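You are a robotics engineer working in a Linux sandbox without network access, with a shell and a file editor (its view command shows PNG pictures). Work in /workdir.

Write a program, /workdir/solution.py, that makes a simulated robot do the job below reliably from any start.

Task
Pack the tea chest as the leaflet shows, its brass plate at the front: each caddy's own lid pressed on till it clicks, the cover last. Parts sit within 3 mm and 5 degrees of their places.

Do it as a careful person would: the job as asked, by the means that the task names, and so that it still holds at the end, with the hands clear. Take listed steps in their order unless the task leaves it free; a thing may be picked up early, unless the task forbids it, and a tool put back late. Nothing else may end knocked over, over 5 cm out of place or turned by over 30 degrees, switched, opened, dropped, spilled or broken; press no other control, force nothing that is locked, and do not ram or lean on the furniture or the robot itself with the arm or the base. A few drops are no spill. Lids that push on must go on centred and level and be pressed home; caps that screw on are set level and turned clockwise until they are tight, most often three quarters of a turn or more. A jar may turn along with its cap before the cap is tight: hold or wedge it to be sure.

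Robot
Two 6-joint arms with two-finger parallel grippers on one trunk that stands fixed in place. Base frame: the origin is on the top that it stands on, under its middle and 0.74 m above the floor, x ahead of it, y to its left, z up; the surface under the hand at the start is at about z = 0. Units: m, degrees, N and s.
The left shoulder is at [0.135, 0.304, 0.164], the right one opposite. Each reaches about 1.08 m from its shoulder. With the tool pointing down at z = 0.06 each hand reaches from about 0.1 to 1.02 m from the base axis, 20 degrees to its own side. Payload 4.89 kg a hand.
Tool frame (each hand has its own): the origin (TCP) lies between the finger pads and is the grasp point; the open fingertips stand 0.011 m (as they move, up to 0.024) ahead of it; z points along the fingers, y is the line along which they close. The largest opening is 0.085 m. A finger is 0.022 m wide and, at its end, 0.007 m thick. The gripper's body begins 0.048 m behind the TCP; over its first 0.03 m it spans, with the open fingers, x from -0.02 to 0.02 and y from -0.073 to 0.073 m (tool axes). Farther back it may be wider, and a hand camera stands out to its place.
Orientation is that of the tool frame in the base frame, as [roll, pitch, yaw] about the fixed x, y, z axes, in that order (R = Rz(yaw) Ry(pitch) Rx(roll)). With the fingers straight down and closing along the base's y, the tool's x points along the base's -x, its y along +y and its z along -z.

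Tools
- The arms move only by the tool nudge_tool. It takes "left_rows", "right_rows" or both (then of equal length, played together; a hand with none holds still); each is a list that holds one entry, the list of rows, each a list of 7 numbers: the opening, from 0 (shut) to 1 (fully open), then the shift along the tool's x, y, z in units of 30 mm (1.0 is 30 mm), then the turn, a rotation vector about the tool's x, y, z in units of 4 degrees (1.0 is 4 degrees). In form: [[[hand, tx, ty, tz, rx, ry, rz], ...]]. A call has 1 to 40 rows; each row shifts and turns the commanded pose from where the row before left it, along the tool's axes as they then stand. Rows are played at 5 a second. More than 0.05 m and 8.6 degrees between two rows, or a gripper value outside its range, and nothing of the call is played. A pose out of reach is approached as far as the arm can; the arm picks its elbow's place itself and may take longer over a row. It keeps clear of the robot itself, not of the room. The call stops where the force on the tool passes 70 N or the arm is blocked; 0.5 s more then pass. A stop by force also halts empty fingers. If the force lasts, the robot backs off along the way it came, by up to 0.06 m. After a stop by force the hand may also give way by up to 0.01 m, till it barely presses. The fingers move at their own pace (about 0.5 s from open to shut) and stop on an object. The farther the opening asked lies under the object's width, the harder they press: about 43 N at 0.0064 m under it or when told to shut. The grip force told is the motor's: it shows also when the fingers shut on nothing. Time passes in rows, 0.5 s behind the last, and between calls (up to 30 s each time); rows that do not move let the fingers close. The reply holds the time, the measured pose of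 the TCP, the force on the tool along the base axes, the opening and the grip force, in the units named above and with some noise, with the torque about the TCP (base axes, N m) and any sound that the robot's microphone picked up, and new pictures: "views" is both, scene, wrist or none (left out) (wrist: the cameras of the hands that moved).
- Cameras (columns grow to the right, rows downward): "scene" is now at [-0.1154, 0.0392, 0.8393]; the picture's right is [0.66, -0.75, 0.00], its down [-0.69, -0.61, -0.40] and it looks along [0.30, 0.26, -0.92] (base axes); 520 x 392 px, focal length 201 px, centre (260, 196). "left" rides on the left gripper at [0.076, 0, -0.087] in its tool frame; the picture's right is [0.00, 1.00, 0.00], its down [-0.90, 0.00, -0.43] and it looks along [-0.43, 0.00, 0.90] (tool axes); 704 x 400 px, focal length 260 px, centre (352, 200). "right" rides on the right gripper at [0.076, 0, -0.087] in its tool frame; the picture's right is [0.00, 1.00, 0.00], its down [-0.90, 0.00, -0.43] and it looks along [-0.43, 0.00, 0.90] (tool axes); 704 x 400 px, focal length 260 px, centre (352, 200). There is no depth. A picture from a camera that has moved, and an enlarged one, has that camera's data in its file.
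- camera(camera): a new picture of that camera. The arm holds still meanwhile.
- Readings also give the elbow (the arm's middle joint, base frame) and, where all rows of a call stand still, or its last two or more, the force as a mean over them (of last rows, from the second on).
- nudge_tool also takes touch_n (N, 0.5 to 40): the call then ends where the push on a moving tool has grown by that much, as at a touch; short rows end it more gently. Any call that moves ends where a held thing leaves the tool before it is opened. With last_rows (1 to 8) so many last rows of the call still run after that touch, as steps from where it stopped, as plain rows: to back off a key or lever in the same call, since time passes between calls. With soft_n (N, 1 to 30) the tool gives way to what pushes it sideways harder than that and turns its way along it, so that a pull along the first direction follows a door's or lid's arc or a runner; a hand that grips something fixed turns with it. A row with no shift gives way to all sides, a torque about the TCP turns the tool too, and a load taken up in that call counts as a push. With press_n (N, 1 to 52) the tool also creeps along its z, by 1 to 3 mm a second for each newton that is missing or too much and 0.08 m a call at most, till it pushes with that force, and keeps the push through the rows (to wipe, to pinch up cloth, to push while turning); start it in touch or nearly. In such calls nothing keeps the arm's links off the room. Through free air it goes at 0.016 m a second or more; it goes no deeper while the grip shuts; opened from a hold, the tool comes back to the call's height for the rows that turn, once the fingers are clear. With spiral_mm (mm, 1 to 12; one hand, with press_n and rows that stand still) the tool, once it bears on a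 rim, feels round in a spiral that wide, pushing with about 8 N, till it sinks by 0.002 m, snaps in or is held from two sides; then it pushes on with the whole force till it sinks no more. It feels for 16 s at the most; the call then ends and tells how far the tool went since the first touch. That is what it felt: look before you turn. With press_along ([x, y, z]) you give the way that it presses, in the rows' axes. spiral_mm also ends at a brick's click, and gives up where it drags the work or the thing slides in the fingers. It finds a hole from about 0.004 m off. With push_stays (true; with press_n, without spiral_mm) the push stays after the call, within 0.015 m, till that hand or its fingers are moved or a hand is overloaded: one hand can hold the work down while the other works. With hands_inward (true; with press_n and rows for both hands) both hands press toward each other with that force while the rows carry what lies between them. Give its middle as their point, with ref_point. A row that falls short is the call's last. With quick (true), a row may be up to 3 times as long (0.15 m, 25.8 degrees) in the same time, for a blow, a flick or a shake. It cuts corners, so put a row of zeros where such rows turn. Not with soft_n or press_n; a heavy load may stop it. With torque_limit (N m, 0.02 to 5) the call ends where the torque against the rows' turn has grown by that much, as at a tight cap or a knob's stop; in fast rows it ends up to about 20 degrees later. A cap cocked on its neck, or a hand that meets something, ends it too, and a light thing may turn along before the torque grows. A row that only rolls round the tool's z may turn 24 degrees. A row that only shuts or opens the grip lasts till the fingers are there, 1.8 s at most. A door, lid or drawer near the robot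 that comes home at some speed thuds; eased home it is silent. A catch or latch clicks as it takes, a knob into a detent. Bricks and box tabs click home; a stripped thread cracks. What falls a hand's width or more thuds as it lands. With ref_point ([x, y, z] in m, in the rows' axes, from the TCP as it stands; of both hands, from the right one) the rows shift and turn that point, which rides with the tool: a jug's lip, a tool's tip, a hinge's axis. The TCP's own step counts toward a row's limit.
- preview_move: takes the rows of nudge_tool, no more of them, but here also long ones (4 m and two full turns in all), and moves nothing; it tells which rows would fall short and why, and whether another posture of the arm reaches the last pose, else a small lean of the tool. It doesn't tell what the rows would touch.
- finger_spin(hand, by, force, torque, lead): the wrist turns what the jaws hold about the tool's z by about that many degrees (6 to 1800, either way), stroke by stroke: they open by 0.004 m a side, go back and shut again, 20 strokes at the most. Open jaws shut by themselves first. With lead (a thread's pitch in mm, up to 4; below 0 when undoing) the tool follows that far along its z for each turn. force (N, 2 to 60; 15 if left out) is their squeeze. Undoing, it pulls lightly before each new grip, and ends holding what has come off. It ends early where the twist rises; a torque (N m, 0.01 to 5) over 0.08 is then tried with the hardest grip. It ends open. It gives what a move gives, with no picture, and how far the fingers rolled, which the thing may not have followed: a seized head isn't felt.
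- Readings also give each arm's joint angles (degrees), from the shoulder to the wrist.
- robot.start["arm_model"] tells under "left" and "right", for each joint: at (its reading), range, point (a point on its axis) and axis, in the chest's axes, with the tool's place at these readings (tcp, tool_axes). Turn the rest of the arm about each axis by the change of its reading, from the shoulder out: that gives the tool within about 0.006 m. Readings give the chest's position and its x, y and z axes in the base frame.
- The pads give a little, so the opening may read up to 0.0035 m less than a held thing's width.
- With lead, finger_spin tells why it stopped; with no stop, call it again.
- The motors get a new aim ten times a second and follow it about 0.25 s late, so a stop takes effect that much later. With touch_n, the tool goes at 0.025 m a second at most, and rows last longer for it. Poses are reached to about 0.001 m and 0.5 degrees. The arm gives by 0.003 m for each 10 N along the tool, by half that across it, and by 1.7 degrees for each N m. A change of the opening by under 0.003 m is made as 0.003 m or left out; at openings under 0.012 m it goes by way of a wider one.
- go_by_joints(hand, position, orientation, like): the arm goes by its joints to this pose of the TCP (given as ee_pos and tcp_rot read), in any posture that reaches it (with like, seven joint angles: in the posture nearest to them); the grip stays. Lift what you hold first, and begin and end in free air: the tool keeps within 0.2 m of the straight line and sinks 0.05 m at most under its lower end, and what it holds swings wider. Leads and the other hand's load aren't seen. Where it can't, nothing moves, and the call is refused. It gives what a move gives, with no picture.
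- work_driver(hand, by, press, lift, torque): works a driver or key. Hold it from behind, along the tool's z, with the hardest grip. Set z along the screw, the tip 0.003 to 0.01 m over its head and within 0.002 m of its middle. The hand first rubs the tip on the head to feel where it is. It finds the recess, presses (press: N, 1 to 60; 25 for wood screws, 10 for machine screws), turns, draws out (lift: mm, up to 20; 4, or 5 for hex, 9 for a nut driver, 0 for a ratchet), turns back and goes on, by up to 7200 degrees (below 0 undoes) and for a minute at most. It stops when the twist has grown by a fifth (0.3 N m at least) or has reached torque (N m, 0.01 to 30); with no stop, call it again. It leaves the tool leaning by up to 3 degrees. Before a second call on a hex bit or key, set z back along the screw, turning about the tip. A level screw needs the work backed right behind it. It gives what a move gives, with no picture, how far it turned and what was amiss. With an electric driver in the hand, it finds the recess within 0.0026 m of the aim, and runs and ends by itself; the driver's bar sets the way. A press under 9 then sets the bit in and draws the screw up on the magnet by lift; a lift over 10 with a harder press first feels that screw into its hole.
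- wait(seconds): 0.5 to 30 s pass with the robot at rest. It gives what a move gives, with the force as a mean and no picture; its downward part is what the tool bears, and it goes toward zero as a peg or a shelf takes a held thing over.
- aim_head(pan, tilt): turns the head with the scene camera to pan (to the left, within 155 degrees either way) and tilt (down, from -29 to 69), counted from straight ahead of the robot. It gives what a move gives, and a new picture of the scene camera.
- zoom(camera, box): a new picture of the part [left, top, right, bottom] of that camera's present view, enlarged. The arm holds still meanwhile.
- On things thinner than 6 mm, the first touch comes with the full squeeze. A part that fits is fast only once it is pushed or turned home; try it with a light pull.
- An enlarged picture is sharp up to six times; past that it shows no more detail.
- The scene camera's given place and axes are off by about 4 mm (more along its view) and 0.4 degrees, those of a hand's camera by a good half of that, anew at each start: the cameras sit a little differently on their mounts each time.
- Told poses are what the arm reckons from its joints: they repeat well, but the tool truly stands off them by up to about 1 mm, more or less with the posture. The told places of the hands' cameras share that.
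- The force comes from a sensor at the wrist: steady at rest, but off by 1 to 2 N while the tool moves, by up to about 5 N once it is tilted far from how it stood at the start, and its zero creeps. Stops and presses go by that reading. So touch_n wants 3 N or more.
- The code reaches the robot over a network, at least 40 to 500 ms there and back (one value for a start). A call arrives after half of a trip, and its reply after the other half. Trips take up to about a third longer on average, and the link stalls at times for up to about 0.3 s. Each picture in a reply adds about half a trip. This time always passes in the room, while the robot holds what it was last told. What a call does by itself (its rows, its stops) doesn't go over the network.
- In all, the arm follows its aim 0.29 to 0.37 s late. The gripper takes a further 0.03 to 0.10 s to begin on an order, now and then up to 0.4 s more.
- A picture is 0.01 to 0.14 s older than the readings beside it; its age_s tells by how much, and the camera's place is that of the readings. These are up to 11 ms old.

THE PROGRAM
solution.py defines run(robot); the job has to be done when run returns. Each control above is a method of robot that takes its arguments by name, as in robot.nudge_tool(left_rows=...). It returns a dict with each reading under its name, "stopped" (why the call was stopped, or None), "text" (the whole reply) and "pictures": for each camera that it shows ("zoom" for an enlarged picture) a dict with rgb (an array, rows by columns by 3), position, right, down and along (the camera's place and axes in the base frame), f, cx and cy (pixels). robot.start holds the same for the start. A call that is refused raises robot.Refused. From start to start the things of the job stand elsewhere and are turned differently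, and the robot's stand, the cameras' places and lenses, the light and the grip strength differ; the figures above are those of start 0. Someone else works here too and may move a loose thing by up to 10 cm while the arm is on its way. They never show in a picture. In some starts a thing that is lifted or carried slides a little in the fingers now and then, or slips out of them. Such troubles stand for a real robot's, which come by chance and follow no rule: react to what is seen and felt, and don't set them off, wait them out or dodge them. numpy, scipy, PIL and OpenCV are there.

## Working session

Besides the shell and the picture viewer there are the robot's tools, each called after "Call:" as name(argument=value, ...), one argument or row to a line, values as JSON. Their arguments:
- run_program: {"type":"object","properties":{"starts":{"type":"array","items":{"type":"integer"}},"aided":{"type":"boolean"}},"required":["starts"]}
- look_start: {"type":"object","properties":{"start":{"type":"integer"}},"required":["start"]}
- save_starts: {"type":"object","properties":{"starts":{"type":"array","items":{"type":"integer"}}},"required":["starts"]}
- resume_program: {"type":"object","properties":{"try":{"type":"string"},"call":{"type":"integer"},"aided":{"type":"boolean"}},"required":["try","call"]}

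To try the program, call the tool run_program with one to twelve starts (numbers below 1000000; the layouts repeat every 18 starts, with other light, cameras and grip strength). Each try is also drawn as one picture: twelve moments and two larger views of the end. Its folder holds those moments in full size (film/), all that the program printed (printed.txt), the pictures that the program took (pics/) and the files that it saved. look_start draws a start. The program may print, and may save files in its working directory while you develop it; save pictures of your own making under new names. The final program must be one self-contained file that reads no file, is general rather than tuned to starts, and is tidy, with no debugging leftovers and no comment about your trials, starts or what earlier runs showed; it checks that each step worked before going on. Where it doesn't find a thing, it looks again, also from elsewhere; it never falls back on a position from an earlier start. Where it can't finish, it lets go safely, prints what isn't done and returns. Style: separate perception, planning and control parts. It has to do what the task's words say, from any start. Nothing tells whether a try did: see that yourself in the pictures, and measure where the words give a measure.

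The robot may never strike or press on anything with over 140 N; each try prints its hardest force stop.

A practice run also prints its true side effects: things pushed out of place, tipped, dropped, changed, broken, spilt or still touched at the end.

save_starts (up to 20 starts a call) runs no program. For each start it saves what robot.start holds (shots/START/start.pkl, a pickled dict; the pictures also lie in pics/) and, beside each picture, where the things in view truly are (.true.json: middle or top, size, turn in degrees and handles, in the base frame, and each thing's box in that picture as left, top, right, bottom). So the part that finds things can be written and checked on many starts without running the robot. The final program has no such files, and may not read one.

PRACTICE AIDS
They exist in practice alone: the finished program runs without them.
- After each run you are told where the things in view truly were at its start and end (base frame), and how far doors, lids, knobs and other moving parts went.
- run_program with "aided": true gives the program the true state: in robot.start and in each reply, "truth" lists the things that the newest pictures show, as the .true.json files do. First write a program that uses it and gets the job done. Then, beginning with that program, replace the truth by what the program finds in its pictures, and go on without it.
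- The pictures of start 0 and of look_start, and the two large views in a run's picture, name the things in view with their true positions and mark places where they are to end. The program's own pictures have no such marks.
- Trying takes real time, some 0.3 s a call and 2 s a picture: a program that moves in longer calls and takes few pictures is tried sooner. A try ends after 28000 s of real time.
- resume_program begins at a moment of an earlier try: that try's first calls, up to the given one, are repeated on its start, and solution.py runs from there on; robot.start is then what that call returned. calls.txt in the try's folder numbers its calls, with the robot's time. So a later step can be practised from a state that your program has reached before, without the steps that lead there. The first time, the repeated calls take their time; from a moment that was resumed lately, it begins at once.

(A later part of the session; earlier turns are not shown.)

Call:
run_program(
  starts=[24,36,37,38,40,41,43,44,45,46,48,49],
  aided=true,
)

```text
start 24: the program ran to its end; ended at 1714 s after 901 calls; force stops 0; side effects: none; picture: runs/034_start24/film.png
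truly, at the start (base frame, m): long divider middle [0.287, 0.22, 0.026], turned -90.0 degrees; short divider middle [0.247, 0.22, 0.026], turned -90.0 degrees; short divider middle [0.207, 0.22, 0.026], turned -90.0 degrees; green tea caddy middle [0.29, -0.244, 0.03], turned -85.0 degrees; red tea caddy middle [0.067, -0.197, 0.03], turned -17.0 degrees; yellow tea caddy middle [0.281, -0.16, 0.03], turned -80.0 degrees; blue tea caddy middle [0.115, -0.113, 0.03], turned -102.0 degrees; white tea caddy middle [0.198, -0.363, 0.03], turned -65.0 degrees; black tea caddy middle [0.167, -0.228, 0.03], turned -115.0 degrees; chest cover middle [0.374, 0.201, 0.037], turned -90.0 degrees; green caddy lid middle [0.396, -0.34, 0.008], turned -120.0 degrees; red caddy lid middle [0.372, -0.176, 0.008], turned -83.0 degrees; yellow caddy lid middle [0.412, -0.1, 0.008], turned -90.0 degrees; blue caddy lid middle [0.444, -0.254, 0.008], turned -64.0 degrees; white caddy lid middle [0.447, -0.18, 0.008], turned -90.0 degrees; black caddy lid middle [0.423, -0.02, 0.008], turned 164.0 degrees
truly, at the end (base frame, m): long divider middle [0.286, -0.015, 0.03], turned -89.0 degrees; short divider middle [0.289, 0.24, 0.059], turned -180.0 degrees; short divider middle [0.285, 0.014, 0.03], turned -180.0 degrees; green tea caddy middle [0.29, -0.244, 0.03], turned -85.0 degrees; red tea caddy middle [0.067, -0.197, 0.03], turned -17.0 degrees; yellow tea caddy middle [0.281, -0.16, 0.03], turned -80.0 degrees; blue tea caddy middle [0.115, -0.113, 0.03], turned -102.0 degrees; white tea caddy middle [0.198, -0.363, 0.03], turned -65.0 degrees; black tea caddy middle [0.167, -0.228, 0.03], turned -115.0 degrees; chest cover middle [0.404, 0.257, 0.037], turned -89.0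 degrees; green caddy lid middle [0.396, -0.34, 0.008], turned -120.0 degrees; red caddy lid middle [0.372, -0.176, 0.008], turned -83.0 degrees; yellow caddy lid middle [0.412, -0.1, 0.008], turned -90.0 degrees; blue caddy lid middle [0.444, -0.254, 0.008], turned -64.0 degrees; white caddy lid middle [0.447, -0.18, 0.008], turned -90.0 degrees; black caddy lid middle [0.423, -0.02, 0.008], turned 164.0 degrees
long divider: the cover was not where it had been
DROP first short divider
first short divider: induced drop
first short divider: the left arm stopped: stopped in row 2 (left hand): the force on the tool changed by as much as was asked; the commanded pose now lies on the row's line, as far along as the tool got
first short divider: the fingers did not close on it
second short divider: the second short divider was not where it had been
DROP second short divider
second short divider: induced drop
second short divider: the fingers did not close on it
second short divider: the fingers met something on the way down
second short divider: the left arm stopped: it fell short
second short divider: the left arm stopped: it fell short
second short divider: the left arm stopped: it fell short
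second short divider: the left arm stopped: it fell short
second short divider: the left arm stopped: it fell short
second short divider: the left arm stopped: it fell short
Not done: second short divider, green caddy, red caddy, yellow caddy, blue caddy, white caddy, black caddy, green lid, red lid, yellow lid, blue lid, white lid, black lid, cover
2 done real 2820 cpu 716 sim 1714 calls 901 pics 157

start 36: the program ran to its end; ended at 2278 s after 861 calls; force stops 0; side effects: none; picture: runs/034_start36/film.png
truly, at the start (base frame, m): long divider middle [0.237, 0.62, 0.026], turned -90.0 degrees; short divider middle [0.197, 0.62, 0.026], turned -90.0 degrees; short divider middle [0.157, 0.62, 0.026], turned -90.0 degrees; green tea caddy middle [0.223, 0.137, 0.03], turned -2.0 degrees; red tea caddy middle [0.061, 0.156, 0.03], turned 16.0 degrees; yellow tea caddy middle [0.242, 0.204, 0.03], turned -90.0 degrees; blue tea caddy middle [0.101, 0.233, 0.03], turned -81.0 degrees; white tea caddy middle [0.183, 0.057, 0.03], turned -105.0 degrees; black tea caddy middle [0.135, 0.147, 0.03], turned -99.0 degrees; chest cover middle [0.339, 0.668, 0.037], turned -96.0 degrees; green caddy lid middle [0.288, 0.023, 0.008], turned -91.0 degrees; red caddy lid middle [0.31, 0.221, 0.008], turned -100.0 degrees; yellow caddy lid middle [0.374, 0.298, 0.008], turned -9.0 degrees; blue caddy lid middle [0.38, 0.133, 0.008], turned -95.0 degrees; white caddy lid middle [0.392, 0.22, 0.008], turned -87.0 degrees; black caddy lid middle [0.374, 0.388, 0.008], turned -83.0 degrees
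truly, at the end (base frame, m): long divider middle [0.246, 0.6, 0.088], turned 180.0 degrees; short divider middle [0.197, 0.62, 0.026], turned -90.0 degrees; short divider middle [0.157, 0.62, 0.026], turned -90.0 degrees; green tea caddy middle [0.223, 0.137, 0.03], turned -2.0 degrees; red tea caddy middle [0.061, 0.156, 0.03], turned 16.0 degrees; yellow tea caddy middle [0.242, 0.204, 0.03], turned -90.0 degrees; blue tea caddy middle [0.371, 0.047, 0.03], turned -81.0 degrees; white tea caddy middle [0.183, 0.057, 0.03], turned -105.0 degrees; black tea caddy middle [0.135, 0.147, 0.03], turned -99.0 degrees; chest cover middle [0.339, 0.668, 0.037], turned -96.0 degrees; green caddy lid middle [0.288, 0.023, 0.008], turned -91.0 degrees; red caddy lid middle [0.31, 0.221, 0.008], turned -100.0 degrees; yellow caddy lid middle [0.374, 0.298, 0.008], turned -9.0 degrees; blue caddy lid middle [0.38, 0.133, 0.008], turned -95.0 degrees; white caddy lid middle [0.392, 0.22, 0.008], turned -87.0 degrees; black caddy lid middle [0.374, 0.388, 0.008], turned -83.0 degrees
DROP long divider
long divider: induced drop
long divider: the left arm stopped: it fell short
long divider: the long divider was not where it had been
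long divider: the long divider was not where it had been
long divider: the long divider was not where it had been
long divider: the long divider was not where it had been
long divider: the left arm stopped: stopped in row 1 (left hand): the force on the tool changed by as much as was asked; the commanded pose now lies on the row's line, as far along as the tool got
long divider: the fingers did not close on it
long divider: the long divider was not where it had been
long divider: the left arm stopped: stopped in row 1 (left hand): the force on the tool changed by as much as was asked; the commanded pose now lies on the row's line, as far along as the tool got
Not done: long divider, first short divider, second short divider, green caddy, red caddy, yellow caddy, blue caddy, white caddy, black caddy, green lid, red lid, yellow lid, blue lid, white lid, black lid, cover
0 done real 3537 cpu 1053 sim 2278 calls 861 pics 208

start 37: the program ran to its end; ended at 538 s after 299 calls; force stops 0; side effects: none; picture: runs/034_start37/film.png
truly, at the start (base frame, m): long divider middle [0.287, 0.62, 0.026], turned -90.0 degrees; short divider middle [0.247, 0.62, 0.026], turned -90.0 degrees; short divider middle [0.207, 0.62, 0.026], turned -90.0 degrees; green tea caddy middle [0.289, 0.148, 0.03], turned -81.0 degrees; red tea caddy middle [0.122, 0.161, 0.03], turned -88.0 degrees; yellow tea caddy middle [0.291, 0.241, 0.03], turned -83.0 degrees; blue tea caddy middle [0.162, 0.347, 0.03], turned -84.0 degrees; white tea caddy middle [0.202, 0.036, 0.03], turned -119.0 degrees; black tea caddy middle [0.197, 0.146, 0.03], turned -78.0 degrees; chest cover middle [0.414, 0.61, 0.037], turned -95.0 degrees; green caddy lid middle [0.299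, 0.019, 0.008], turned -52.0 degrees; red caddy lid middle [0.375, 0.225, 0.008], turned -101.0 degrees; yellow caddy lid middle [0.433, 0.304, 0.008], turned -103.0 degrees; blue caddy lid middle [0.393, 0.149, 0.008], turned -95.0 degrees; white caddy lid middle [0.457, 0.225, 0.008], turned -81.0 degrees; black caddy lid middle [0.434, 0.453, 0.008], turned -110.0 degrees
truly, at the end (base frame, m): long divider middle [0.289, 0.384, 0.03], turned -90.0 degrees; short divider middle [0.29, 0.413, 0.03], turned -180.0 degrees; short divider middle [0.289, 0.355, 0.03], turned 180.0 degrees; green tea caddy middle [0.289, 0.148, 0.03], turned -81.0 degrees; red tea caddy middle [0.122, 0.161, 0.03], turned -88.0 degrees; yellow tea caddy middle [0.291, 0.241, 0.03], turned -83.0 degrees; blue tea caddy middle [0.162, 0.347, 0.03], turned -84.0 degrees; white tea caddy middle [0.202, 0.036, 0.03], turned -119.0 degrees; black tea caddy middle [0.197, 0.146, 0.03], turned -78.0 degrees; chest cover middle [0.414, 0.61, 0.037], turned -95.0 degrees; green caddy lid middle [0.299, 0.019, 0.008], turned -52.0 degrees; red caddy lid middle [0.375, 0.225, 0.008], turned -101.0 degrees; yellow caddy lid middle [0.433, 0.304, 0.008], turned -103.0 degrees; blue caddy lid middle [0.393, 0.149, 0.008], turned -95.0 degrees; white caddy lid middle [0.457, 0.225, 0.008], turned -81.0 degrees; black caddy lid middle [0.434, 0.453, 0.008], turned -110.0 degrees
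DROP long divider
long divider: induced drop
DROP first short divider
first short divider: induced drop
DROP second short divider
second short divider: induced drop
3 done real 884 cpu 118 sim 538 calls 299 pics 52

start 38: the program ran to its end; ended at 656 s after 320 calls; force stops 0; side effects: none; picture: runs/034_start38/film.png
truly, at the start (base frame, m): long divider middle [0.287, 0.62, 0.026], turned -90.0 degrees; short divider middle [0.247, 0.62, 0.026], turned -90.0 degrees; short divider middle [0.207, 0.62, 0.026], turned -90.0 degrees; green tea caddy middle [0.294, 0.144, 0.03], turned -80.0 degrees; red tea caddy middle [0.108, 0.195, 0.03], turned -62.0 degrees; yellow tea caddy middle [0.293, 0.239, 0.03], turned -93.0 degrees; blue tea caddy middle [0.209, 0.233, 0.03], turned -73.0 degrees; white tea caddy middle [0.227, 0.048, 0.03], turned -38.0 degrees; black tea caddy middle [0.214, 0.139, 0.03], turned -77.0 degrees; chest cover middle [0.384, 0.649, 0.037], turned -83.0 degrees; green caddy lid middle [0.333, 0.067, 0.008], turned -80.0 degrees; red caddy lid middle [0.36, 0.233, 0.008], turned -85.0 degrees; yellow caddy lid middle [0.429, 0.311, 0.008], turned -87.0 degrees; blue caddy lid middle [0.397, 0.147, 0.008], turned -80.0 degrees; white caddy lid middle [0.445, 0.223, 0.008], turned -72.0 degrees; black caddy lid middle [0.408, 0.477, 0.008], turned -116.0 degrees
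truly, at the end (base frame, m): long divider middle [0.291, 0.382, 0.03], turned -90.0 degrees; short divider middle [0.29, 0.353, 0.03], turned 180.0 degrees; short divider middle [0.291, 0.411, 0.03], turned 180.0 degrees; green tea caddy middle [0.294, 0.144, 0.03], turned -80.0 degrees; red tea caddy middle [0.108, 0.195, 0.03], turned -62.0 degrees; yellow tea caddy middle [0.293, 0.239, 0.03], turned -93.0 degrees; blue tea caddy middle [0.209, 0.233, 0.03], turned -73.0 degrees; white tea caddy middle [0.227, 0.048, 0.03], turned -38.0 degrees; black tea caddy middle [0.214, 0.139, 0.03], turned -77.0 degrees; chest cover middle [0.384, 0.649, 0.037], turned -83.0 degrees; green caddy lid middle [0.333, 0.067, 0.008], turned -80.0 degrees; red caddy lid middle [0.36, 0.233, 0.008], turned -85.0 degrees; yellow caddy lid middle [0.429, 0.311, 0.008], turned -87.0 degrees; blue caddy lid middle [0.397, 0.147, 0.008], turned -80.0 degrees; white caddy lid middle [0.445, 0.223, 0.008], turned -72.0 degrees; black caddy lid middle [0.408, 0.477, 0.008], turned -116.0 degrees
DROP long divider
long divider: induced drop
DROP first short divider
first short divider: induced drop
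DROP second short divider
second short divider: induced drop
3 done real 1047 cpu 151 sim 656 calls 320 pics 62

start 40: the program ran to its end; ended at 387 s after 226 calls; force stops 0; side effects: none; picture: runs/034_start40/film.png
truly, at the start (base frame, m): long divider middle [0.287, 0.22, 0.026], turned -90.0 degrees; short divider middle [0.247, 0.22, 0.026], turned -90.0 degrees; short divider middle [0.207, 0.22, 0.026], turned -90.0 degrees; green tea caddy middle [0.285, -0.24, 0.03], turned -86.0 degrees; red tea caddy middle [0.141, -0.29, 0.03], turned -101.0 degrees; yellow tea caddy middle [0.285, -0.168, 0.03], turned -99.0 degrees; blue tea caddy middle [0.135, -0.069, 0.03], turned -78.0 degrees; white tea caddy middle [0.273, -0.34, 0.03], turned -104.0 degrees; black tea caddy middle [0.2, -0.18, 0.03], turned -121.0 degrees; chest cover middle [0.4, 0.222, 0.037], turned -92.0 degrees; green caddy lid middle [0.456, -0.308, 0.008], turned -89.0 degrees; red caddy lid middle [0.366, -0.166, 0.008], turned -91.0 degrees; yellow caddy lid middle [0.436, -0.112, 0.008], turned -81.0 degrees; blue caddy lid middle [0.373, -0.271, 0.008], turned -87.0 degrees; white caddy lid middle [0.435, -0.183, 0.008], turned -99.0 degrees; black caddy lid middle [0.413, -0.015, 0.008], turned -71.0 degrees
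truly, at the end (base frame, m): long divider middle [0.287, -0.016, 0.03], turned -91.0 degrees; short divider middle [0.287, 0.014, 0.03], turned -1.0 degrees; short divider middle [0.286, -0.045, 0.03], turned 179.0 degrees; green tea caddy middle [0.285, -0.24, 0.03], turned -86.0 degrees; red tea caddy middle [0.141, -0.29, 0.03], turned -101.0 degrees; yellow tea caddy middle [0.285, -0.168, 0.03], turned -99.0 degrees; blue tea caddy middle [0.135, -0.069, 0.03], turned -78.0 degrees; white tea caddy middle [0.273, -0.34, 0.03], turned -104.0 degrees; black tea caddy middle [0.2, -0.18, 0.03], turned -121.0 degrees; chest cover middle [0.4, 0.222, 0.037], turned -92.0 degrees; green caddy lid middle [0.456, -0.308, 0.008], turned -89.0 degrees; red caddy lid middle [0.366, -0.166, 0.008], turned -91.0 degrees; yellow caddy lid middle [0.436, -0.112, 0.008], turned -81.0 degrees; blue caddy lid middle [0.373, -0.271, 0.008], turned -87.0 degrees; white caddy lid middle [0.435, -0.183, 0.008], turned -99.0 degrees; black caddy lid middle [0.413, -0.015, 0.008], turned -71.0 degrees
long divider: the left arm stopped: stopped in row 2 (left hand): the held thing left the tool; the commanded pose is now the measured one
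DROP first short divider
first short divider: induced drop
3 done real 664 cpu 94 sim 387 calls 226 pics 39

start 41: the program ran to its end; ended at 1227 s after 684 calls; force stops 0; side effects: none; picture: runs/034_start41/film.png
truly, at the start (base frame, m): long divider middle [0.287, 0.22, 0.026], turned -90.0 degrees; short divider middle [0.247, 0.22, 0.026], turned -90.0 degrees; short divider middle [0.207, 0.22, 0.026], turned -90.0 degrees; green tea caddy middle [0.298, -0.258, 0.03], turned -83.0 degrees; red tea caddy middle [0.119, -0.219, 0.03], turned -73.0 degrees; yellow tea caddy middle [0.282, -0.177, 0.03], turned -89.0 degrees; blue tea caddy middle [0.118, -0.109, 0.03], turned -86.0 degrees; white tea caddy middle [0.293, -0.344, 0.03], turned -92.0 degrees; black tea caddy middle [0.196, -0.16, 0.03], turned -68.0 degrees; chest cover middle [0.383, 0.329, 0.037], turned 93.0 degrees; green caddy lid middle [0.367, -0.345, 0.008], turned -83.0 degrees; red caddy lid middle [0.383, -0.182, 0.008], turned -92.0 degrees; yellow caddy lid middle [0.443, -0.1, 0.008], turned 172.0 degrees; blue caddy lid middle [0.4, -0.269, 0.008], turned -98.0 degrees; white caddy lid middle [0.447, -0.18, 0.008], turned -90.0 degrees; black caddy lid middle [0.44, -0.007, 0.008], turned -105.0 degrees
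truly, at the end (base frame, m): long divider middle [0.287, -0.015, 0.03], turned 90.0 degrees; short divider middle [0.173, 0.222, 0.004], turned -86.0 degrees; green tea caddy middle [0.298, -0.258, 0.03], turned -83.0 degrees; red tea caddy middle [0.119, -0.219, 0.03], turned -73.0 degrees; yellow tea caddy middle [0.282, -0.177, 0.03], turned -89.0 degrees; blue tea caddy middle [0.118, -0.109, 0.03], turned -86.0 degrees; white tea caddy middle [0.293, -0.344, 0.03], turned -92.0 degrees; black tea caddy middle [0.196, -0.16, 0.03], turned -68.0 degrees; chest cover middle [0.383, 0.329, 0.037], turned 93.0 degrees; green caddy lid middle [0.367, -0.345, 0.008], turned -83.0 degrees; red caddy lid middle [0.383, -0.182, 0.008], turned -92.0 degrees; yellow caddy lid middle [0.443, -0.1, 0.008], turned 172.0 degrees; blue caddy lid middle [0.4, -0.269, 0.008], turned -98.0 degrees; white caddy lid middle [0.447, -0.18, 0.008], turned -90.0 degrees; black caddy lid middle [0.44, -0.007, 0.008], turned -105.0 degrees; tea strainer middle [0.445, -0.617, 0.036], turned -90.0 degrees
DROP first short divider
first short divider: induced drop
first short divider: it caught on a rim
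first short divider: it did not go home
first short divider: it caught on a rim
first short divider: it caught on a rim
first short divider: it caught on a rim
first short divider: it caught on a rim
first short divider: it caught on a rim
first short divider: it caught on a rim
first short divider: it caught on a rim
Not done: first short divider, second short divider, green caddy, red caddy, yellow caddy, blue caddy, white caddy, black caddy, green lid, red lid, yellow lid, blue lid, white lid, black lid, cover
1 done real 2020 cpu 216 sim 1226 calls 684 pics 75

start 43: the program ran to its end; ended at 1706 s after 819 calls; force stops 68, the hardest at 114 N; side effects: none; picture: runs/034_start43/film.png
truly, at the start (base frame, m): long divider middle [0.287, 0.67, 0.026], turned -90.0 degrees; short divider middle [0.247, 0.67, 0.026], turned -90.0 degrees; short divider middle [0.207, 0.67, 0.026], turned -90.0 degrees; green tea caddy middle [0.302, 0.204, 0.03], turned -95.0 degrees; red tea caddy middle [0.091, 0.168, 0.03], turned -69.0 degrees; yellow tea caddy middle [0.298, 0.285, 0.03], turned -81.0 degrees; blue tea caddy middle [0.156, 0.3, 0.03], turned -79.0 degrees; white tea caddy middle [0.266, 0.124, 0.03], turned -54.0 degrees; black tea caddy middle [0.188, 0.172, 0.03], turned -88.0 degrees; chest cover middle [0.385, 0.643, 0.037], turned -90.0 degrees; green caddy lid middle [0.442, 0.133, 0.008], turned -92.0 degrees; red caddy lid middle [0.375, 0.285, 0.008], turned -8.0 degrees; yellow caddy lid middle [0.408, 0.355, 0.008], turned 92.0 degrees; blue caddy lid middle [0.392, 0.203, 0.008], turned -90.0 degrees; white caddy lid middle [0.448, 0.271, 0.008], turned -96.0 degrees; black caddy lid middle [0.405, 0.43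, 0.008], turned -111.0 degrees
truly, at the end (base frame, m): long divider middle [0.29, 0.459, 0.045], turned 99.0 degrees; short divider middle [0.285, 0.487, 0.052], turned -164.0 degrees; short divider middle [0.201, 0.691, 0.059], turned 0.0 degrees; green tea caddy middle [0.302, 0.204, 0.03], turned -95.0 degrees; red tea caddy middle [0.091, 0.168, 0.03], turned -69.0 degrees; yellow tea caddy middle [0.228, 0.27, 0.03], turned -82.0 degrees; blue tea caddy middle [0.156, 0.3, 0.03], turned -79.0 degrees; white tea caddy middle [0.266, 0.124, 0.03], turned -54.0 degrees; black tea caddy middle [0.188, 0.172, 0.03], turned -88.0 degrees; chest cover middle [0.396, 0.643, 0.037], turned -89.0 degrees; green caddy lid middle [0.442, 0.133, 0.008], turned -92.0 degrees; red caddy lid middle [0.375, 0.285, 0.008], turned -8.0 degrees; yellow caddy lid middle [0.412, 0.354, 0.008], turned 93.0 degrees; blue caddy lid middle [0.392, 0.203, 0.008], turned -90.0 degrees; white caddy lid middle [0.448, 0.271, 0.008], turned -96.0 degrees; black caddy lid middle [0.464, 0.433, 0.008], turned -110.0 degrees
DROP first short divider
first short divider: induced drop
first short divider: it came to rest 12 mm above its seat
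DROP second short divider
second short divider: induced drop
second short divider: the yellow caddy was not where it had been
second short divider: it caught on a rim
second short divider: it caught on a rim
second short divider: the left arm stopped: stopped in row 2 (left hand): the force on the tool changed by as much as was asked; the commanded pose now lies on the row's line, as far along as the tool got
second short divider: it caught on a rim
second short divider: it caught on a rim
second short divider: the left arm stopped: stopped in row 2 (left hand): the force on the tool changed by as much as was asked; the commanded pose now lies on the row's line, as far along as the tool got
second short divider: the left arm stopped: stopped in row 2 (left hand): the force on the tool changed by as much as was asked; the commanded pose now lies on the row's line, as far along as the tool got
second short divider: it came to rest 81 mm above its seat
Not done: second short divider, green caddy, red caddy, yellow caddy, blue caddy, white caddy, black caddy, green lid, red lid, yellow lid, blue lid, white lid, black lid, cover
2 done real 2779 cpu 558 sim 1706 calls 819 pics 141

start 44: the program ran to its end; ended at 845 s after 352 calls; force stops 0; side effects: none; picture: runs/034_start44/film.png
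truly, at the start (base frame, m): long divider middle [0.337, 0.27, 0.026], turned -90.0 degrees; short divider middle [0.297, 0.27, 0.026], turned -90.0 degrees; short divider middle [0.257, 0.27, 0.026], turned -90.0 degrees; green tea caddy middle [0.332, -0.21, 0.03], turned -92.0 degrees; red tea caddy middle [0.135, -0.248, 0.03], turned -58.0 degrees; yellow tea caddy middle [0.334, -0.122, 0.03], turned -94.0 degrees; blue tea caddy middle [0.16, 0.001, 0.03], turned -124.0 degrees; white tea caddy middle [0.34, -0.317, 0.03], turned -63.0 degrees; black tea caddy middle [0.248, -0.238, 0.03], turned -98.0 degrees; chest cover middle [0.436, 0.259, 0.037], turned -93.0 degrees; green caddy lid middle [0.488, -0.223, 0.008], turned -86.0 degrees; red caddy lid middle [0.407, -0.119, 0.008], turned -91.0 degrees; yellow caddy lid middle [0.458, -0.054, 0.008], turned -92.0 degrees; blue caddy lid middle [0.405, -0.207, 0.008], turned -81.0 degrees; white caddy lid middle [0.476, -0.123, 0.008], turned -78.0 degrees; black caddy lid middle [0.47, 0.088, 0.008], turned 22.0 degrees
truly, at the end (base frame, m): long divider middle [0.337, 0.037, 0.03], turned -90.0 degrees; short divider middle [0.354, 0.148, 0.031], turned -49.0 degrees; short divider middle [0.337, 0.066, 0.03], turned 0.0 degrees; green tea caddy middle [0.332, -0.21, 0.03], turned -92.0 degrees; red tea caddy middle [0.135, -0.248, 0.03], turned -58.0 degrees; yellow tea caddy middle [0.334, -0.122, 0.03], turned -94.0 degrees; blue tea caddy middle [0.16, 0.001, 0.03], turned -124.0 degrees; white tea caddy middle [0.34, -0.317, 0.03], turned -63.0 degrees; black tea caddy middle [0.248, -0.238, 0.03], turned -98.0 degrees; chest cover middle [0.436, 0.259, 0.037], turned -93.0 degrees;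 green caddy lid middle [0.488, -0.223, 0.008], turned -86.0 degrees; red caddy lid middle [0.407, -0.119, 0.008], turned -91.0 degrees; yellow caddy lid middle [0.458, -0.054, 0.008], turned -92.0 degrees; blue caddy lid middle [0.405, -0.207, 0.008], turned -81.0 degrees; white caddy lid middle [0.476, -0.123, 0.008], turned -78.0 degrees; black caddy lid middle [0.47, 0.088, 0.008], turned 22.0 degrees
DROP long divider
long divider: induced drop
long divider: the fingers did not close on it
long divider: the fingers did not close on it
DROP first short divider
first short divider: induced drop
DROP second short divider
second short divider: induced drop
000, 'F', s.force, 'M', np.round(s.torque * 100), *k.values())
                                                                                           ~~~~~^^^^
IndexError: list index out of range

2 done real 1520 cpu 301 sim 844 calls 352 pics 73

start 45: the program ran to its end; ended at 494 s after 284 calls; force stops 0; side effects: none; picture: runs/034_start45/film.png
truly, at the start (base frame, m): long divider middle [0.337, 0.67, 0.026], turned -90.0 degrees; short divider middle [0.297, 0.67, 0.026], turned -90.0 degrees; short divider middle [0.257, 0.67, 0.026], turned -90.0 degrees; green tea caddy middle [0.337, 0.2, 0.03], turned -90.0 degrees; red tea caddy middle [0.177, 0.161, 0.03], turned -86.0 degrees; yellow tea caddy middle [0.332, 0.289, 0.03], turned -90.0 degrees; blue tea caddy middle [0.21, 0.306, 0.03], turned -76.0 degrees; white tea caddy middle [0.276, 0.099, 0.03], turned -80.0 degrees; black tea caddy middle [0.254, 0.2, 0.03], turned -90.0 degrees; chest cover middle [0.431, 0.669, 0.037], turned -96.0 degrees; green caddy lid middle [0.495, 0.105, 0.008], turned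 -105.0 degrees; red caddy lid middle [0.429, 0.284, 0.008], turned -96.0 degrees; yellow caddy lid middle [0.449, 0.364, 0.008], turned -96.0 degrees; blue caddy lid middle [0.431, 0.189, 0.008], turned -76.0 degrees; white caddy lid middle [0.511, 0.242, 0.008], turned -112.0 degrees; black caddy lid middle [0.45, 0.43, 0.008], turned -90.0 degrees
truly, at the end (base frame, m): long divider middle [0.34, 0.434, 0.03], turned 90.0 degrees; short divider middle [0.34, 0.463, 0.03], turned -180.0 degrees; short divider middle [0.34, 0.405, 0.03], turned 180.0 degrees; green tea caddy middle [0.337, 0.2, 0.03], turned -90.0 degrees; red tea caddy middle [0.177, 0.161, 0.03], turned -86.0 degrees; yellow tea caddy middle [0.332, 0.289, 0.03], turned -90.0 degrees; blue tea caddy middle [0.21, 0.306, 0.03], turned -76.0 degrees; white tea caddy middle [0.276, 0.099, 0.03], turned -80.0 degrees; black tea caddy middle [0.254, 0.2, 0.03], turned -90.0 degrees; chest cover middle [0.431, 0.669, 0.037], turned -96.0 degrees; green caddy lid middle [0.495, 0.105, 0.008], turned -105.0 degrees; red caddy lid middle [0.429, 0.284, 0.008], turned -96.0 degrees; yellow caddy lid middle [0.449, 0.364, 0.008], turned -96.0 degrees; blue caddy lid middle [0.431, 0.189, 0.008], turned -76.0 degrees; white caddy lid middle [0.511, 0.242, 0.008], turned -112.0 degrees; black caddy lid middle [0.45, 0.43, 0.008], turned -90.0 degrees
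DROP long divider
long divider: induced drop
DROP first short divider
first short divider: induced drop
DROP second short divider
second short divider: induced drop
3 done real 840 cpu 113 sim 494 calls 284 pics 49

start 46: the program ran to its end; ended at 1815 s after 834 calls; force stops 0; side effects: none; picture: runs/034_start46/film.png
truly, at the start (base frame, m): long divider middle [0.287, 0.22, 0.026], turned -90.0 degrees; short divider middle [0.247, 0.22, 0.026], turned -90.0 degrees; short divider middle [0.207, 0.22, 0.026], turned -90.0 degrees; green tea caddy middle [0.296, -0.259, 0.03], turned -90.0 degrees; red tea caddy middle [0.075, -0.249, 0.03], turned -75.0 degrees; yellow tea caddy middle [0.28, -0.162, 0.03], turned -83.0 degrees; blue tea caddy middle [0.159, -0.075, 0.03], turned -105.0 degrees; white tea caddy middle [0.203, -0.335, 0.03], turned -67.0 degrees; black tea caddy middle [0.211, -0.24, 0.03], turned -115.0 degrees; chest cover middle [0.389, 0.218, 0.037], turned -85.0 degrees; green caddy lid middle [0.367, -0.349, 0.008], turned -105.0 degrees; red caddy lid middle [0.373, -0.179, 0.008], turned -87.0 degrees; yellow caddy lid middle [0.436, -0.107, 0.008], turned -72.0 degrees; blue caddy lid middle [0.397, -0.259, 0.008], turned -79.0 degrees; white caddy lid middle [0.447, -0.18, 0.008], turned -90.0 degrees; black caddy lid middle [0.42, 0.04, 0.008], turned -106.0 degrees
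truly, at the end (base frame, m): long divider middle [0.256, 0.227, 0.089], turned -27.0 degrees; short divider middle [0.199, 0.22, 0.062], turned 0.0 degrees; short divider middle [0.253, 0.229, 0.06], turned 1.0 degrees; green tea caddy middle [0.296, -0.259, 0.03], turned -90.0 degrees; red tea caddy middle [0.075, -0.249, 0.03], turned -75.0 degrees; yellow tea caddy middle [0.158, -0.154, 0.03], turned -83.0 degrees; blue tea caddy middle [0.159, -0.075, 0.03], turned -105.0 degrees; white tea caddy middle [0.203, -0.335, 0.03], turned -67.0 degrees; black tea caddy middle [0.211, -0.24, 0.03], turned -115.0 degrees; chest cover middle [0.389, 0.218, 0.037], turned -85.0 degrees; green caddy lid middle [0.367, -0.349, 0.008], turned -105.0 degrees; red caddy lid middle [0.159, 0.006, 0.008], turned -28.0 degrees; yellow caddy lid middle [0.436, -0.107, 0.008], turned -72.0 degrees; blue caddy lid middle [0.397, -0.259, 0.008], turned -79.0 degrees; white caddy lid middle [0.447, -0.18, 0.008], turned -90.0 degrees; black caddy lid middle [0.42, 0.04, 0.008], turned -106.0 degrees
DROP first short divider
first short divider: induced drop
DROP second short divider
second short divider: induced drop
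second short divider: the fingers met something on the way down
second short divider: the second short divider was not where it had been
second short divider: the left arm stopped: stopped in row 28 (left hand): the arm was blocked (forearm on something outside); the commanded pose is now the measured one
second short divider: the second short divider was not where it had been
second short divider: the fingers did not close on it
second short divider: the left arm stopped: stopped in row 2 (left hand): the arm was blocked (forearm on something outside); the commanded pose is now the measured one
second short divider: the left arm stopped: stopped in row 2 (left hand): the force on the tool changed by as much as was asked; the commanded pose now lies on the row's line, as far along as the tool got
second short divider: the left arm stopped: stopped in row 2 (left hand): the force on the tool changed by as much as was asked; the commanded pose now lies on the row's line, as far along as the tool got
second short divider: the left arm stopped: it fell short
withdrawing: the left arm stopped: it fell short
withdrawing: the left arm stopped: it fell short
withdrawing: the left arm stopped: it fell short
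withdrawing: the left arm stopped: it fell short
withdrawing: the left arm stopped: it fell short
withdrawing: the left arm stopped: it fell short
withdrawing: the left arm stopped: it fell short
withdrawing: the left arm stopped: it fell short
withdrawing: the left arm stopped: it fell short
withdrawing: the left arm stopped: it fell short
Not done: second short divider, green caddy, red caddy, yellow caddy, blue caddy, white caddy, black caddy, green lid, red lid, yellow lid, blue lid, white lid, black lid, cover
2 done real 3180 cpu 914 sim 1815 calls 834 pics 192

start 48: the program ran to its end; ended at 1328 s after 594 calls; force stops 0; side effects: none; picture: runs/034_start48/film.png
truly, at the start (base frame, m): long divider middle [0.337, 0.27, 0.026], turned -90.0 degrees; short divider middle [0.297, 0.27, 0.026], turned -90.0 degrees; short divider middle [0.257, 0.27, 0.026], turned -90.0 degrees; green tea caddy middle [0.328, -0.194, 0.03], turned -91.0 degrees; red tea caddy middle [0.151, -0.239, 0.03], turned -124.0 degrees; yellow tea caddy middle [0.342, -0.121, 0.03], turned -92.0 degrees; blue tea caddy middle [0.182, -0.013, 0.03], turned -124.0 degrees; white tea caddy middle [0.31, -0.307, 0.03], turned -109.0 degrees; black tea caddy middle [0.243, -0.124, 0.03], turned -126.0 degrees; chest cover middle [0.435, 0.262, 0.037], turned -95.0 degrees; green caddy lid middle [0.431, -0.321, 0.008], turned 70.0 degrees; red caddy lid middle [0.409, -0.13, 0.008], turned -90.0 degrees; yellow caddy lid middle [0.482, -0.054, 0.008], turned -119.0 degrees; blue caddy lid middle [0.469, -0.214, 0.008], turned -73.0 degrees; white caddy lid middle [0.484, -0.133, 0.008], turned -89.0 degrees; black caddy lid middle [0.457, 0.056, 0.008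], turned -127.0 degrees
truly, at the end (base frame, m): long divider middle [0.339, 0.034, 0.03], turned -90.0 degrees; short divider middle [0.251, 0.25, 0.059], turned 0.0 degrees; short divider middle [0.339, 0.064, 0.03], turned 1.0 degrees; green tea caddy middle [0.328, -0.194, 0.03], turned -91.0 degrees; red tea caddy middle [0.151, -0.239, 0.03], turned -124.0 degrees; yellow tea caddy middle [0.342, -0.121, 0.03], turned -92.0 degrees; blue tea caddy middle [0.182, -0.013, 0.03], turned -124.0 degrees; white tea caddy middle [0.31, -0.307, 0.03], turned -109.0 degrees; black tea caddy middle [0.243, -0.124, 0.03], turned -126.0 degrees; chest cover middle [0.159, 0.134, 0.037], turned -91.0 degrees; green caddy lid middle [0.431, -0.321, 0.008], turned 70.0 degrees; red caddy lid middle [0.409, -0.13, 0.008], turned -90.0 degrees; yellow caddy lid middle [0.482, -0.054, 0.008], turned -119.0 degrees; blue caddy lid middle [0.469, -0.214, 0.008], turned -73.0 degrees; white caddy lid middle [0.484, -0.133, 0.008], turned -89.0 degrees; black caddy lid middle [0.457, 0.056, 0.008], turned -127.0 degrees
DROP first short divider
first short divider: induced drop
DROP second short divider
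second short divider: induced drop
second short divider: the left arm stopped: it fell short
second short divider: the second short divider is nowhere to be seen
second short divider: the second short divider is nowhere to be seen
second short divider: the second short divider is nowhere to be seen
second short divider: the second short divider is nowhere to be seen
second short divider: the second short divider is nowhere to be seen
second short divider: the second short divider is nowhere to be seen
second short divider: the second short divider is nowhere to be seen
second short divider: the second short divider is nowhere to be seen
Not done: second short divider, green caddy, red caddy, yellow caddy, blue caddy, white caddy, black caddy, green lid, red lid, yellow lid, blue lid, white lid, black lid, cover
2 done real 2196 cpu 474 sim 1328 calls 594 pics 129

start 49: the program ran to its end; ended at 986 s after 398 calls; force stops 0; side effects: none; picture: runs/034_start49/film.png
truly, at the start (base frame, m): long divider middle [0.287, 0.67, 0.026], turned -90.0 degrees; short divider middle [0.247, 0.67, 0.026], turned -90.0 degrees; short divider middle [0.207, 0.67, 0.026], turned -90.0 degrees; green tea caddy middle [0.297, 0.205, 0.03], turned -85.0 degrees; red tea caddy middle [0.129, 0.237, 0.03], turned -77.0 degrees; yellow tea caddy middle [0.298, 0.293, 0.03], turned -80.0 degrees; blue tea caddy middle [0.207, 0.266, 0.03], turned -92.0 degrees; white tea caddy middle [0.214, 0.084, 0.03], turned -101.0 degrees; black tea caddy middle [0.21, 0.181, 0.03], turned -80.0 degrees; chest cover middle [0.407, 0.68, 0.037], turned -90.0 degrees; green caddy lid middle [0.362, 0.125, 0.008], turned -96.0 degrees; red caddy lid middle [0.372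, 0.283, 0.008], turned -83.0 degrees; yellow caddy lid middle [0.417, 0.356, 0.008], turned -82.0 degrees; blue caddy lid middle [0.429, 0.175, 0.008], turned -92.0 degrees; white caddy lid middle [0.442, 0.279, 0.008], turned -91.0 degrees; black caddy lid middle [0.404, 0.476, 0.008], turned -86.0 degrees
truly, at the end (base frame, m): long divider middle [0.288, 0.435, 0.03], turned -90.0 degrees; short divider middle [0.288, 0.465, 0.03], turned 180.0 degrees; short divider middle [0.173, 0.663, 0.004], turned -92.0 degrees; green tea caddy middle [0.297, 0.205, 0.03], turned -85.0 degrees; red tea caddy middle [0.129, 0.237, 0.03], turned -77.0 degrees; yellow tea caddy middle [0.298, 0.293, 0.03], turned -80.0 degrees; blue tea caddy middle [0.207, 0.266, 0.03], turned -92.0 degrees; white tea caddy middle [0.214, 0.084, 0.03], turned -101.0 degrees; black tea caddy middle [0.21, 0.181, 0.03], turned -80.0 degrees; chest cover middle [0.407, 0.68, 0.037], turned -90.0 degrees; green caddy lid middle [0.362, 0.125, 0.008], turned -96.0 degrees; red caddy lid middle [0.372, 0.283, 0.008], turned -83.0 degrees; yellow caddy lid middle [0.417, 0.356, 0.008], turned -82.0 degrees; blue caddy lid middle [0.429, 0.175, 0.008], turned -92.0 degrees; white caddy lid middle [0.442, 0.279, 0.008], turned -91.0 degrees; black caddy lid middle [0.404, 0.476, 0.008], turned -86.0 degrees
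DROP first short divider
first short divider: induced drop
DROP second short divider
second short divider: induced drop
second short divider: the fingers did not close on it
second short divider: no arm can carry it
second short divider: no arm can carry it
second short divider: no arm can carry it
second short divider: no arm can carry it
second short divider: no arm can carry it
second short divider: no arm can carry it
second short divider: no arm can carry it
second short divider: no arm can carry it
Not done: second short divider, green caddy, red caddy, yellow caddy, blue caddy, white caddy, black caddy, green lid, red lid, yellow lid, blue lid, white lid, black lid, cover
2 done real 1971 cpu 526 sim 986 calls 398 pics 97
```

```bash
cd /workdir; cat > dev/lg.sh <<'E'
#!/bin/bash
# dev/lg.sh RUN [from-call] [lines]
grep -v "^\[[0-9]* [0-9]*s\]       at\|picture#\|SETBACK install\|\] install\|\] locate\|\] mislay\|\] examine\|\] grasp\|\] bring_over\|\] set_down\|\] check_seated\|\] offset_from\|\] plan \|preview" /workdir/runs/$1/log.txt | awk -v f=${2:-0} '{n=substr($1,2)+0} n>=f' | sed 's/ divider//g; s/  */ /g; s/righting/R/; s/goal tilt/gt/; s/moved\[[^]]*\]//; s/stopped stopped in/stop/; s/the force on the tool changed by as much as was asked.*heard/touch/' | awk '!($3=="fit_held"||$4=="fit_held")||$3!=p{print} {p=$3}' | head -${3:-70} | cut -c1-170
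E
chmod +x dev/lg.sh; dev/lg.sh 034_start24 0 110
```

```text
[0 0s] search 
[39 60s] fit#11 refit long 0.77 (287.8,219.0,4.0 y0.3 t0.0)  err[ 0.8 -1. 0. ] dyaw 0.3 TILT 0 long
[39 60s] plan_to_table cover 
[43 64s] -> left pick (372.7,200.9,80.7 y0.4 t0.0) drop (390.0,204.3,80.7 y-0.0 t0.0) w 0.022 open 0.038 R 0 gt 0 None
[45 67s] fit#13 refit cover 0.13 (371.6,199.7,0.0 y0.4 t0.0)  err[-34.4 -56.3 -0.8] dyaw -0.6 TILT 0 chest
[45 67s] SETBACK grasp the cover was not where it had been
[55 78s] ANYHOW cover 0.2 round [373. 201. 36.] s0.84 at [406. 255.8 35.6] tilt 0 err[-0. -0.2 -1.4] dyaw -0.2 TILT 0 chest
[64 105s] ANYHOW cover 0.05 round [406. 256. 36.] s0.89 at [406. 255.5 36. ] tilt 0 err[-0. -0.5 -1. ] dyaw -0.1 TILT 0 chest
[67 126s] fit#20 refit long 0.76 (287.7,219.3,4.0 y0.2 t0.0)  err[ 0.7 -0.7 -0. ] dyaw 0.2 TILT 0 long
[68 126s] -> left pick (287.7,219.3,44.9 y-89.8 t0.0) drop (287.6,-15.7,48.9 y-89.7 t0.0) w 0.004 open 0.02 R 0 gt 0 chest
[70 130s] fit#21 refit long 0.88 (287.3,219.0,4.0 y0.2 t0.0)  err[ 0.3 -1. -0. ] dyaw 0.2 TILT 0 long
[74 137s] gap 0.004
[78 141s] fit#22 fit_held long 0.76 (288.4,-50.3,100.2 y0.1 t0.1)  err[ 0.4 -1.3 0.2] dyaw 0.1 TILT 0 long
[78 141s] fit#22 refit chest 0.77 (287.6,-15.8,0.2 y0.3 t0.0)  
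[99 173s] => set_down -0.5
[102 178s] fit#23 refit chest 0.77 (287.5,-16.0,-0.1 y0.4 t0.0)  
[102 178s] fit#23 refit long 0.78 (287.7,-16.0,7.9 y0.6 t0.0)  err[ 0.7 -0. -0.1] dyaw 0.6 TILT 0 long
[102 178s] => offset_from_seat 0.2
[105 181s] fit#24 refit short 0.86 (247.6,219.4,4.0 y0.2 t0.0)  err[ 0.6 -0.6 0. ] dyaw 0.2 TILT 0 short
[106 181s] -> left pick (247.7,197.4,44.9 y-89.8 t0.0) drop (309.3,13.1,48.8 y0.4 t0.0) w 0.004 open 0.02 R 0 gt 0 chest
[108 186s] fit#25 refit short 0.97 (247.3,219.0,4.0 y0.3 t0.0)  err[ 0.3 -1. -0. ] dyaw 0.3 TILT 0 short
[112 193s] gap 0.004
[113 196s] DROP first short 4 of 6
[124 210s] ANYHOW short 0.2 round [255. 171. 22.] s0.85 at [335.8 -10.8 63.7] tilt 156 err[ 113.8 -219.8 42.7] dyaw 0.8 TILT 43 short
[133 232s] ANYHOW short 0.05 round [336. -11. 64.] s0.73 at [339.7 -15.1 64.5] tilt 166 err[ 117.7 -224.1 43.5] dyaw 0.3 TILT 43 short
[134 232s] -> left pick (202.8,197.4,44.9 y90.2 t0.0) drop (265.3,12.8,48.8 y0.4 t0.0) w 0.004 open 0.02 R 0 gt 0 chest
[136 250s] fit#32 refit short 0.67 (206.6,219.1,4.0 y0.1 t0.0)  err[ 1.6 -0.9 0. ] dyaw 0.1 TILT 7 short
[139 255s] stop row 2 (left hand): touch None gap 0.0199 0.0853
[141 258s] SETBACK grasp the left arm stopped: stopped in row 2 (left hand): the force on the tool changed by as much as was asked; the commanded pose now lies on the row
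[151 270s] ANYHOW short 0.2 round [207. 219. 26.] s0.79 at [206.2 219.4 25.2] tilt 8 err[ 1.2 -0.6 -0.8] dyaw 0.5 TILT 7 short
[160 300s] ANYHOW short 0.05 round [206. 219. 25.] s0.79 at [205.8 219.4 26.1] tilt 8 err[ 0.8 -0.6 0.1] dyaw 0.3 TILT 7 short
[161 300s] -> left pick (201.8,177.3,57.6 y-89.7 t7.7) drop (247.8,177.4,57.9 y-89.8 t0.0) w 0.004 open 0.02 R 0 gt 0 rack
[163 321s] fit#39 refit short 0.99 (208.9,219.3,4.3 y0.3 t7.7)  err[ 0.9 -0.8 0.1] dyaw 0.3 TILT 7 short
[169 335s] SETBACK grasp the fingers did not close on it
[179 350s] ANYHOW short 0.2 round [206. 219. 26.] s0.80 at [208.3 221.8 27.1] tilt 165 err[3.3 2.8 1.1] dyaw -0.1 TILT 7 short
[188 380s] ANYHOW short 0.05 round [208. 222. 27.] s0.84 at [205. 218.7 26.7] tilt 6 err[-0. -0.3 0.7] dyaw 0.2 TILT 7 short
[189 380s] -> left pick (201.9,176.8,58.7 y90.2 t5.8) drop (287.4,261.5,57.9 y-89.8 t0.0) w 0.004 open 0.02 R 0 gt 0 rack
[191 401s] fit#46 refit short 0.91 (207.3,218.1,4.8 y-179.7 t5.8)  err[ 0.1 -0.8 0.7] dyaw 0.3 TILT 7 short
[195 408s] gap 0.004
[199 416s] fit#47 fit_held short 0.86 (287.6,182.3,98.1 y0.2 t0.0)  err[ 0.6 -0.7 0.1] dyaw 0.2 TILT 0 short
[199 416s] fit#47 refit rack 0.90 (247.7,219.1,0.0 y0.3 t0.0)  
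[210 432s] => set_down 0.4
[213 437s] fit#48 refit short 0.86 (288.0,219.4,4.0 y0.5 t0.0)  err[ 1. -0.6 0. ] dyaw 0.5 TILT 1 short
[214 437s] -> left pick (287.9,241.4,44.9 y-89.5 t0.0) drop (265.3,12.8,48.8 y0.4 t0.0) w 0.004 open 0.02 R 0 gt 0 chest
[216 442s] fit#49 refit short 0.96 (288.0,218.7,4.0 y0.4 t0.0)  err[ 1. -1.3 0. ] dyaw 0.4 TILT 0 short
[220 449s] gap 0.004
[224 454s] fit#50 fit_held short 0.83 (322.7,12.0,99.9 y90.3 t0.3)  err[ 0.7 -0.9 -0.1] dyaw 0.3 TILT 0 short
[224 454s] fit#50 refit chest 0.87 (287.8,-16.1,0.1 y0.4 t0.0)  
[253 498s] => set_down -0.1
[256 501s] fit#51 refit chest 0.81 (286.7,-15.8,-0.0 y0.6 t0.0)  
[256 501s] fit#51 refit short 0.83 (286.4,13.5,8.0 y90.5 t0.0)  err[ 1.4 -0.5 -0. ] dyaw 0.5 TILT 0 short
[256 501s] => offset_from_seat 0.3
[265 517s] ANYHOW short 0.2 round [340. -15. 64.] None
[274 539s] ANYHOW short 0.2 round [410. -16. 22.] s0.60 at [479.4 -56.4 23.9] tilt 151 err[194.4 -70.4 -6.1] dyaw 88.9 TILT 0 short
[283 564s] ANYHOW short 0.05 round [479. -56. 24.] None
[292 588s] ANYHOW short 0.2 round [150. -16. 22.] s0.88 at [316.4 -44.3 38.1] tilt 90 err[ 31.4 -58.3 8.1] dyaw -89.5 TILT 0 short
[301 612s] ANYHOW short 0.05 round [316. -44. 38.] s0.70 at [281.8 33.2 54.4] tilt 92 err[-3.2 19.2 24.4] dyaw 0.7 TILT 0 short
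[302 612s] -> left pick (260.4,32.4,67.4 y0.7 t44.9) drop (220.6,218.9,81.0 y0.3 t45.0) w 0.044 open 0.06 R 0 gt 90 rack
[304 647s] fit#67 refit short 0.49 (278.8,59.9,55.4 y90.6 t87.6)  err[-5.9 24. 24.4] dyaw 0.6 TILT 0 short
[304 647s] SETBACK grasp the second short was not where it had been
[314 659s] ANYHOW short 0.2 round [282. 33. 54.] s0.85 at [219.1 208.5 18.9] tilt 56 err[-0.9 -0.5 0.9] dyaw 0.1 TILT 55 short
[323 683s] ANYHOW short 0.05 round [219. 209. 19.] s0.88 at [220. 208.4 17.9] tilt 54 err[ 0. -0.6 -0.1] dyaw 0.1 TILT 55 short
[324 683s] -> left pick (226.8,166.7,49.0 y-89.8 t14.4) drop (208.0,176.8,48.9 y-89.7 t0.0) w 0.004 open 0.068 R 40 gt 0 rack
[326 704s] fit#74 refit short 0.85 (237.9,208.1,5.1 y0.3 t54.4)  err[-0. -0.9 -0.1] dyaw 0.3 TILT 55 short
[330 711s] gap 0.004
[334 714s] fit#75 fit_held short 0.82 (208.1,184.0,100.2 y0.5 t0.2)  err[ 0.2 -1. 0.2] dyaw 0.5 TILT 1 short
[334 714s] fit#75 refit rack 0.98 (247.2,219.5,0.0 y0.3 t0.0)  
[345 730s] => set_down 1.1
[348 736s] fit#76 refit short 0.81 (207.8,219.6,4.0 y0.7 t0.0)  err[ 0.8 -0.4 0. ] dyaw 0.7 TILT 0 short
[349 736s] -> left pick (208.1,197.6,44.9 y-89.3 t0.0) drop (309.0,-44.6,48.9 y0.6 t0.0) w 0.004 open 0.02 R 0 gt 0 chest
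[351 742s] fit#77 refit short 0.97 (207.6,219.2,4.0 y0.7 t0.0)  err[ 0.6 -0.8 0. ] dyaw 0.7 TILT 0 short
[355 749s] gap 0.004
[356 750s] DROP second short 3 of 5
[367 766s] ANYHOW short 0.2 round [225. 182. 22.] s0.90 at [173.7 248.9 4.3] tilt 90 err[-0.3 -1.1 0.3] dyaw -0.2 TILT 96 short
[388 817s] ANYHOW short 0.05 round [174. 249. 4.] s0.87 at [174.4 249.6 5.3] tilt 90 err[ 0.4 -0.4 1.3] dyaw -0.5 TILT 96 short
[388 817s] plan_to_table second short 
[399 871s] -> right pick (175.5,291.6,26.2 y88.5 t0.0) drop (292.0,364.8,22.9 y-0.0 t0.0) w 0.044 open 0.06 G R 0 gt 90 None
[401 877s] fit#88 refit short 0.80 (196.2,248.9,5.3 y-1.9 t90.0)  err[ 0.2 -0.3 1.3] dyaw -0.9 TILT 96 short
[405 886s] gap 0.0441
[409 891s] fit#89 fit_held short 0.53 (285.1,341.1,106.5 y-90.0 t89.9)  err[ 1.1 -0.9 0.5] dyaw 0.0 TILT 96 short
[417 902s] => set_down 1.4
[426 913s] ANYHOW short 0.2 round [250. 365. 2.] s0.86 at [247.9 365.8 2. ] tilt 90 err[ 0.9 -0.2 0. ] dyaw 0.3 TILT 90 short
[435 942s] ANYHOW short 0.05 round [248. 366. 2.] s0.94 at [247.9 365.6 2. ] tilt 90 err[ 0.9 -0.4 0. ] dyaw 0.4 TILT 90 short
[518 993s] plan_to_table second short 
[525 1014s] -> right pick (259.9,365.7,22.9 y0.4 t0.0) drop (262.0,364.8,22.9 y-0.0 t0.0) w 0.044 open 0.06 G R 0 gt 90 None
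[527 1021s] fit#97 refit short 0.96 (248.4,343.6,2.0 y90.4 t90.0)  err[ 1.3 -0.4 0. ] dyaw 0.4 TILT 90 short
[531 1030s] gap 0.0441
[535 1033s] fit#98 fit_held short 0.90 (285.2,341.6,103.5 y90.4 t90.0)  err[ 1.1 -0.4 -0.5] dyaw 0.4 TILT 90 short
[544 1046s] => set_down 0.1
[553 1057s] ANYHOW short 0.2 round [250. 365. 2.] s0.90 at [249.1 365.3 2. ] tilt 90 err[0.1 0.3 0. ] dyaw -0.2 TILT 90 short
[562 1086s] ANYHOW short 0.05 round [249. 365. 2.] s0.88 at [249.6 366. 1.4] tilt 95 err[ 0.6 1. -0.6] dyaw -0.2 TILT 90 short
[599 1086s] -> right pick (241.5,368.1,24.9 y179.9 t30.6) drop (230.8,219.5,51.3 y0.3 t60.0) w 0.044 open 0.06 G R 0 gt 90 rack
[601 1130s] fit#105 refit short 0.82 (249.2,343.4,3.4 y-90.0 t85.0)  err[ 0.2 0.3 -0.6] dyaw -0.0 TILT 90 short
[604 1137s] stop row 2 (right hand): touch None gap 0.0853 0.0601
[608 1143s] SETBACK grasp the fingers did not close on it
[618 1159s] ANYHOW short 0.2 round [249. 365. 1.] s0.87 at [250.2 345.3 2. ] tilt 90 err[0.2 0.3 0. ] dyaw -0.5 TILT 90 short
[627 1184s] ANYHOW short 0.05 round [250. 345. 2.] s0.91 at [250.4 345.5 1.6] tilt 90 err[ 0.4 0.5 -0.4] dyaw -0.5 TILT 90 short
[664 1184s] -> right pick (247.9,345.3,24.0 y3.5 t45.0) drop (184.8,219.2,57.0 y0.3 t45.0) w 0.044 open 0.06 G R 0 gt 90 rack
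[666 1227s] fit#112 refit short 0.95 (251.6,323.0,1.6 y-86.5 t90.0)  err[ 0.2 -0.1 -0.4] dyaw -0.5 TILT 90 short
[669 1234s] stop row 2 (right hand): touch None gap 0.0853 0.0605
[671 1237s] SETBACK grasp the fingers met something on the way down
[681 1249s] ANYHOW short 0.2 round [250. 345. 2.] s0.90 at [250.2 345.2 2. ] tilt 90 err[0.2 0.2 0. ] dyaw -0.5 TILT 90 short
[690 1276s] ANYHOW short 0.05 round [250. 345. 2.] s0.93 at [250.4 345.2 1.5] tilt 90 err[ 0.4 0.2 -0.5] dyaw -0.5 TILT 90 short
[708 1276s] -> right pick (242.2,344.7,25.0 y3.5 t30.0) drop (263.6,239.6,51.3 y0.3 t60.0) w 0.044 open 0.06 G R 0 gt 90 rack
[710 1315s] fit#119 refit short 0.96 (251.9,323.1,1.5 y93.6 t90.0)  err[ 0.5 0.1 -0.5] dyaw -0.4 TILT 90 short
[713 1322s] stop row 2 (right hand): touch None gap 0.0853 0.0605
[715 1325s] gap 0.0441
[719 1331s] fit#120 fit_held short 0.92 (322.1,218.0,154.6 y-116.0 t90.0)  err[ 0.9 -0. 0.6] dyaw 42.0 TILT 90 short
[719 1331s] fit#120 refit rack None
[731 1349s] => set_down 0.4
```

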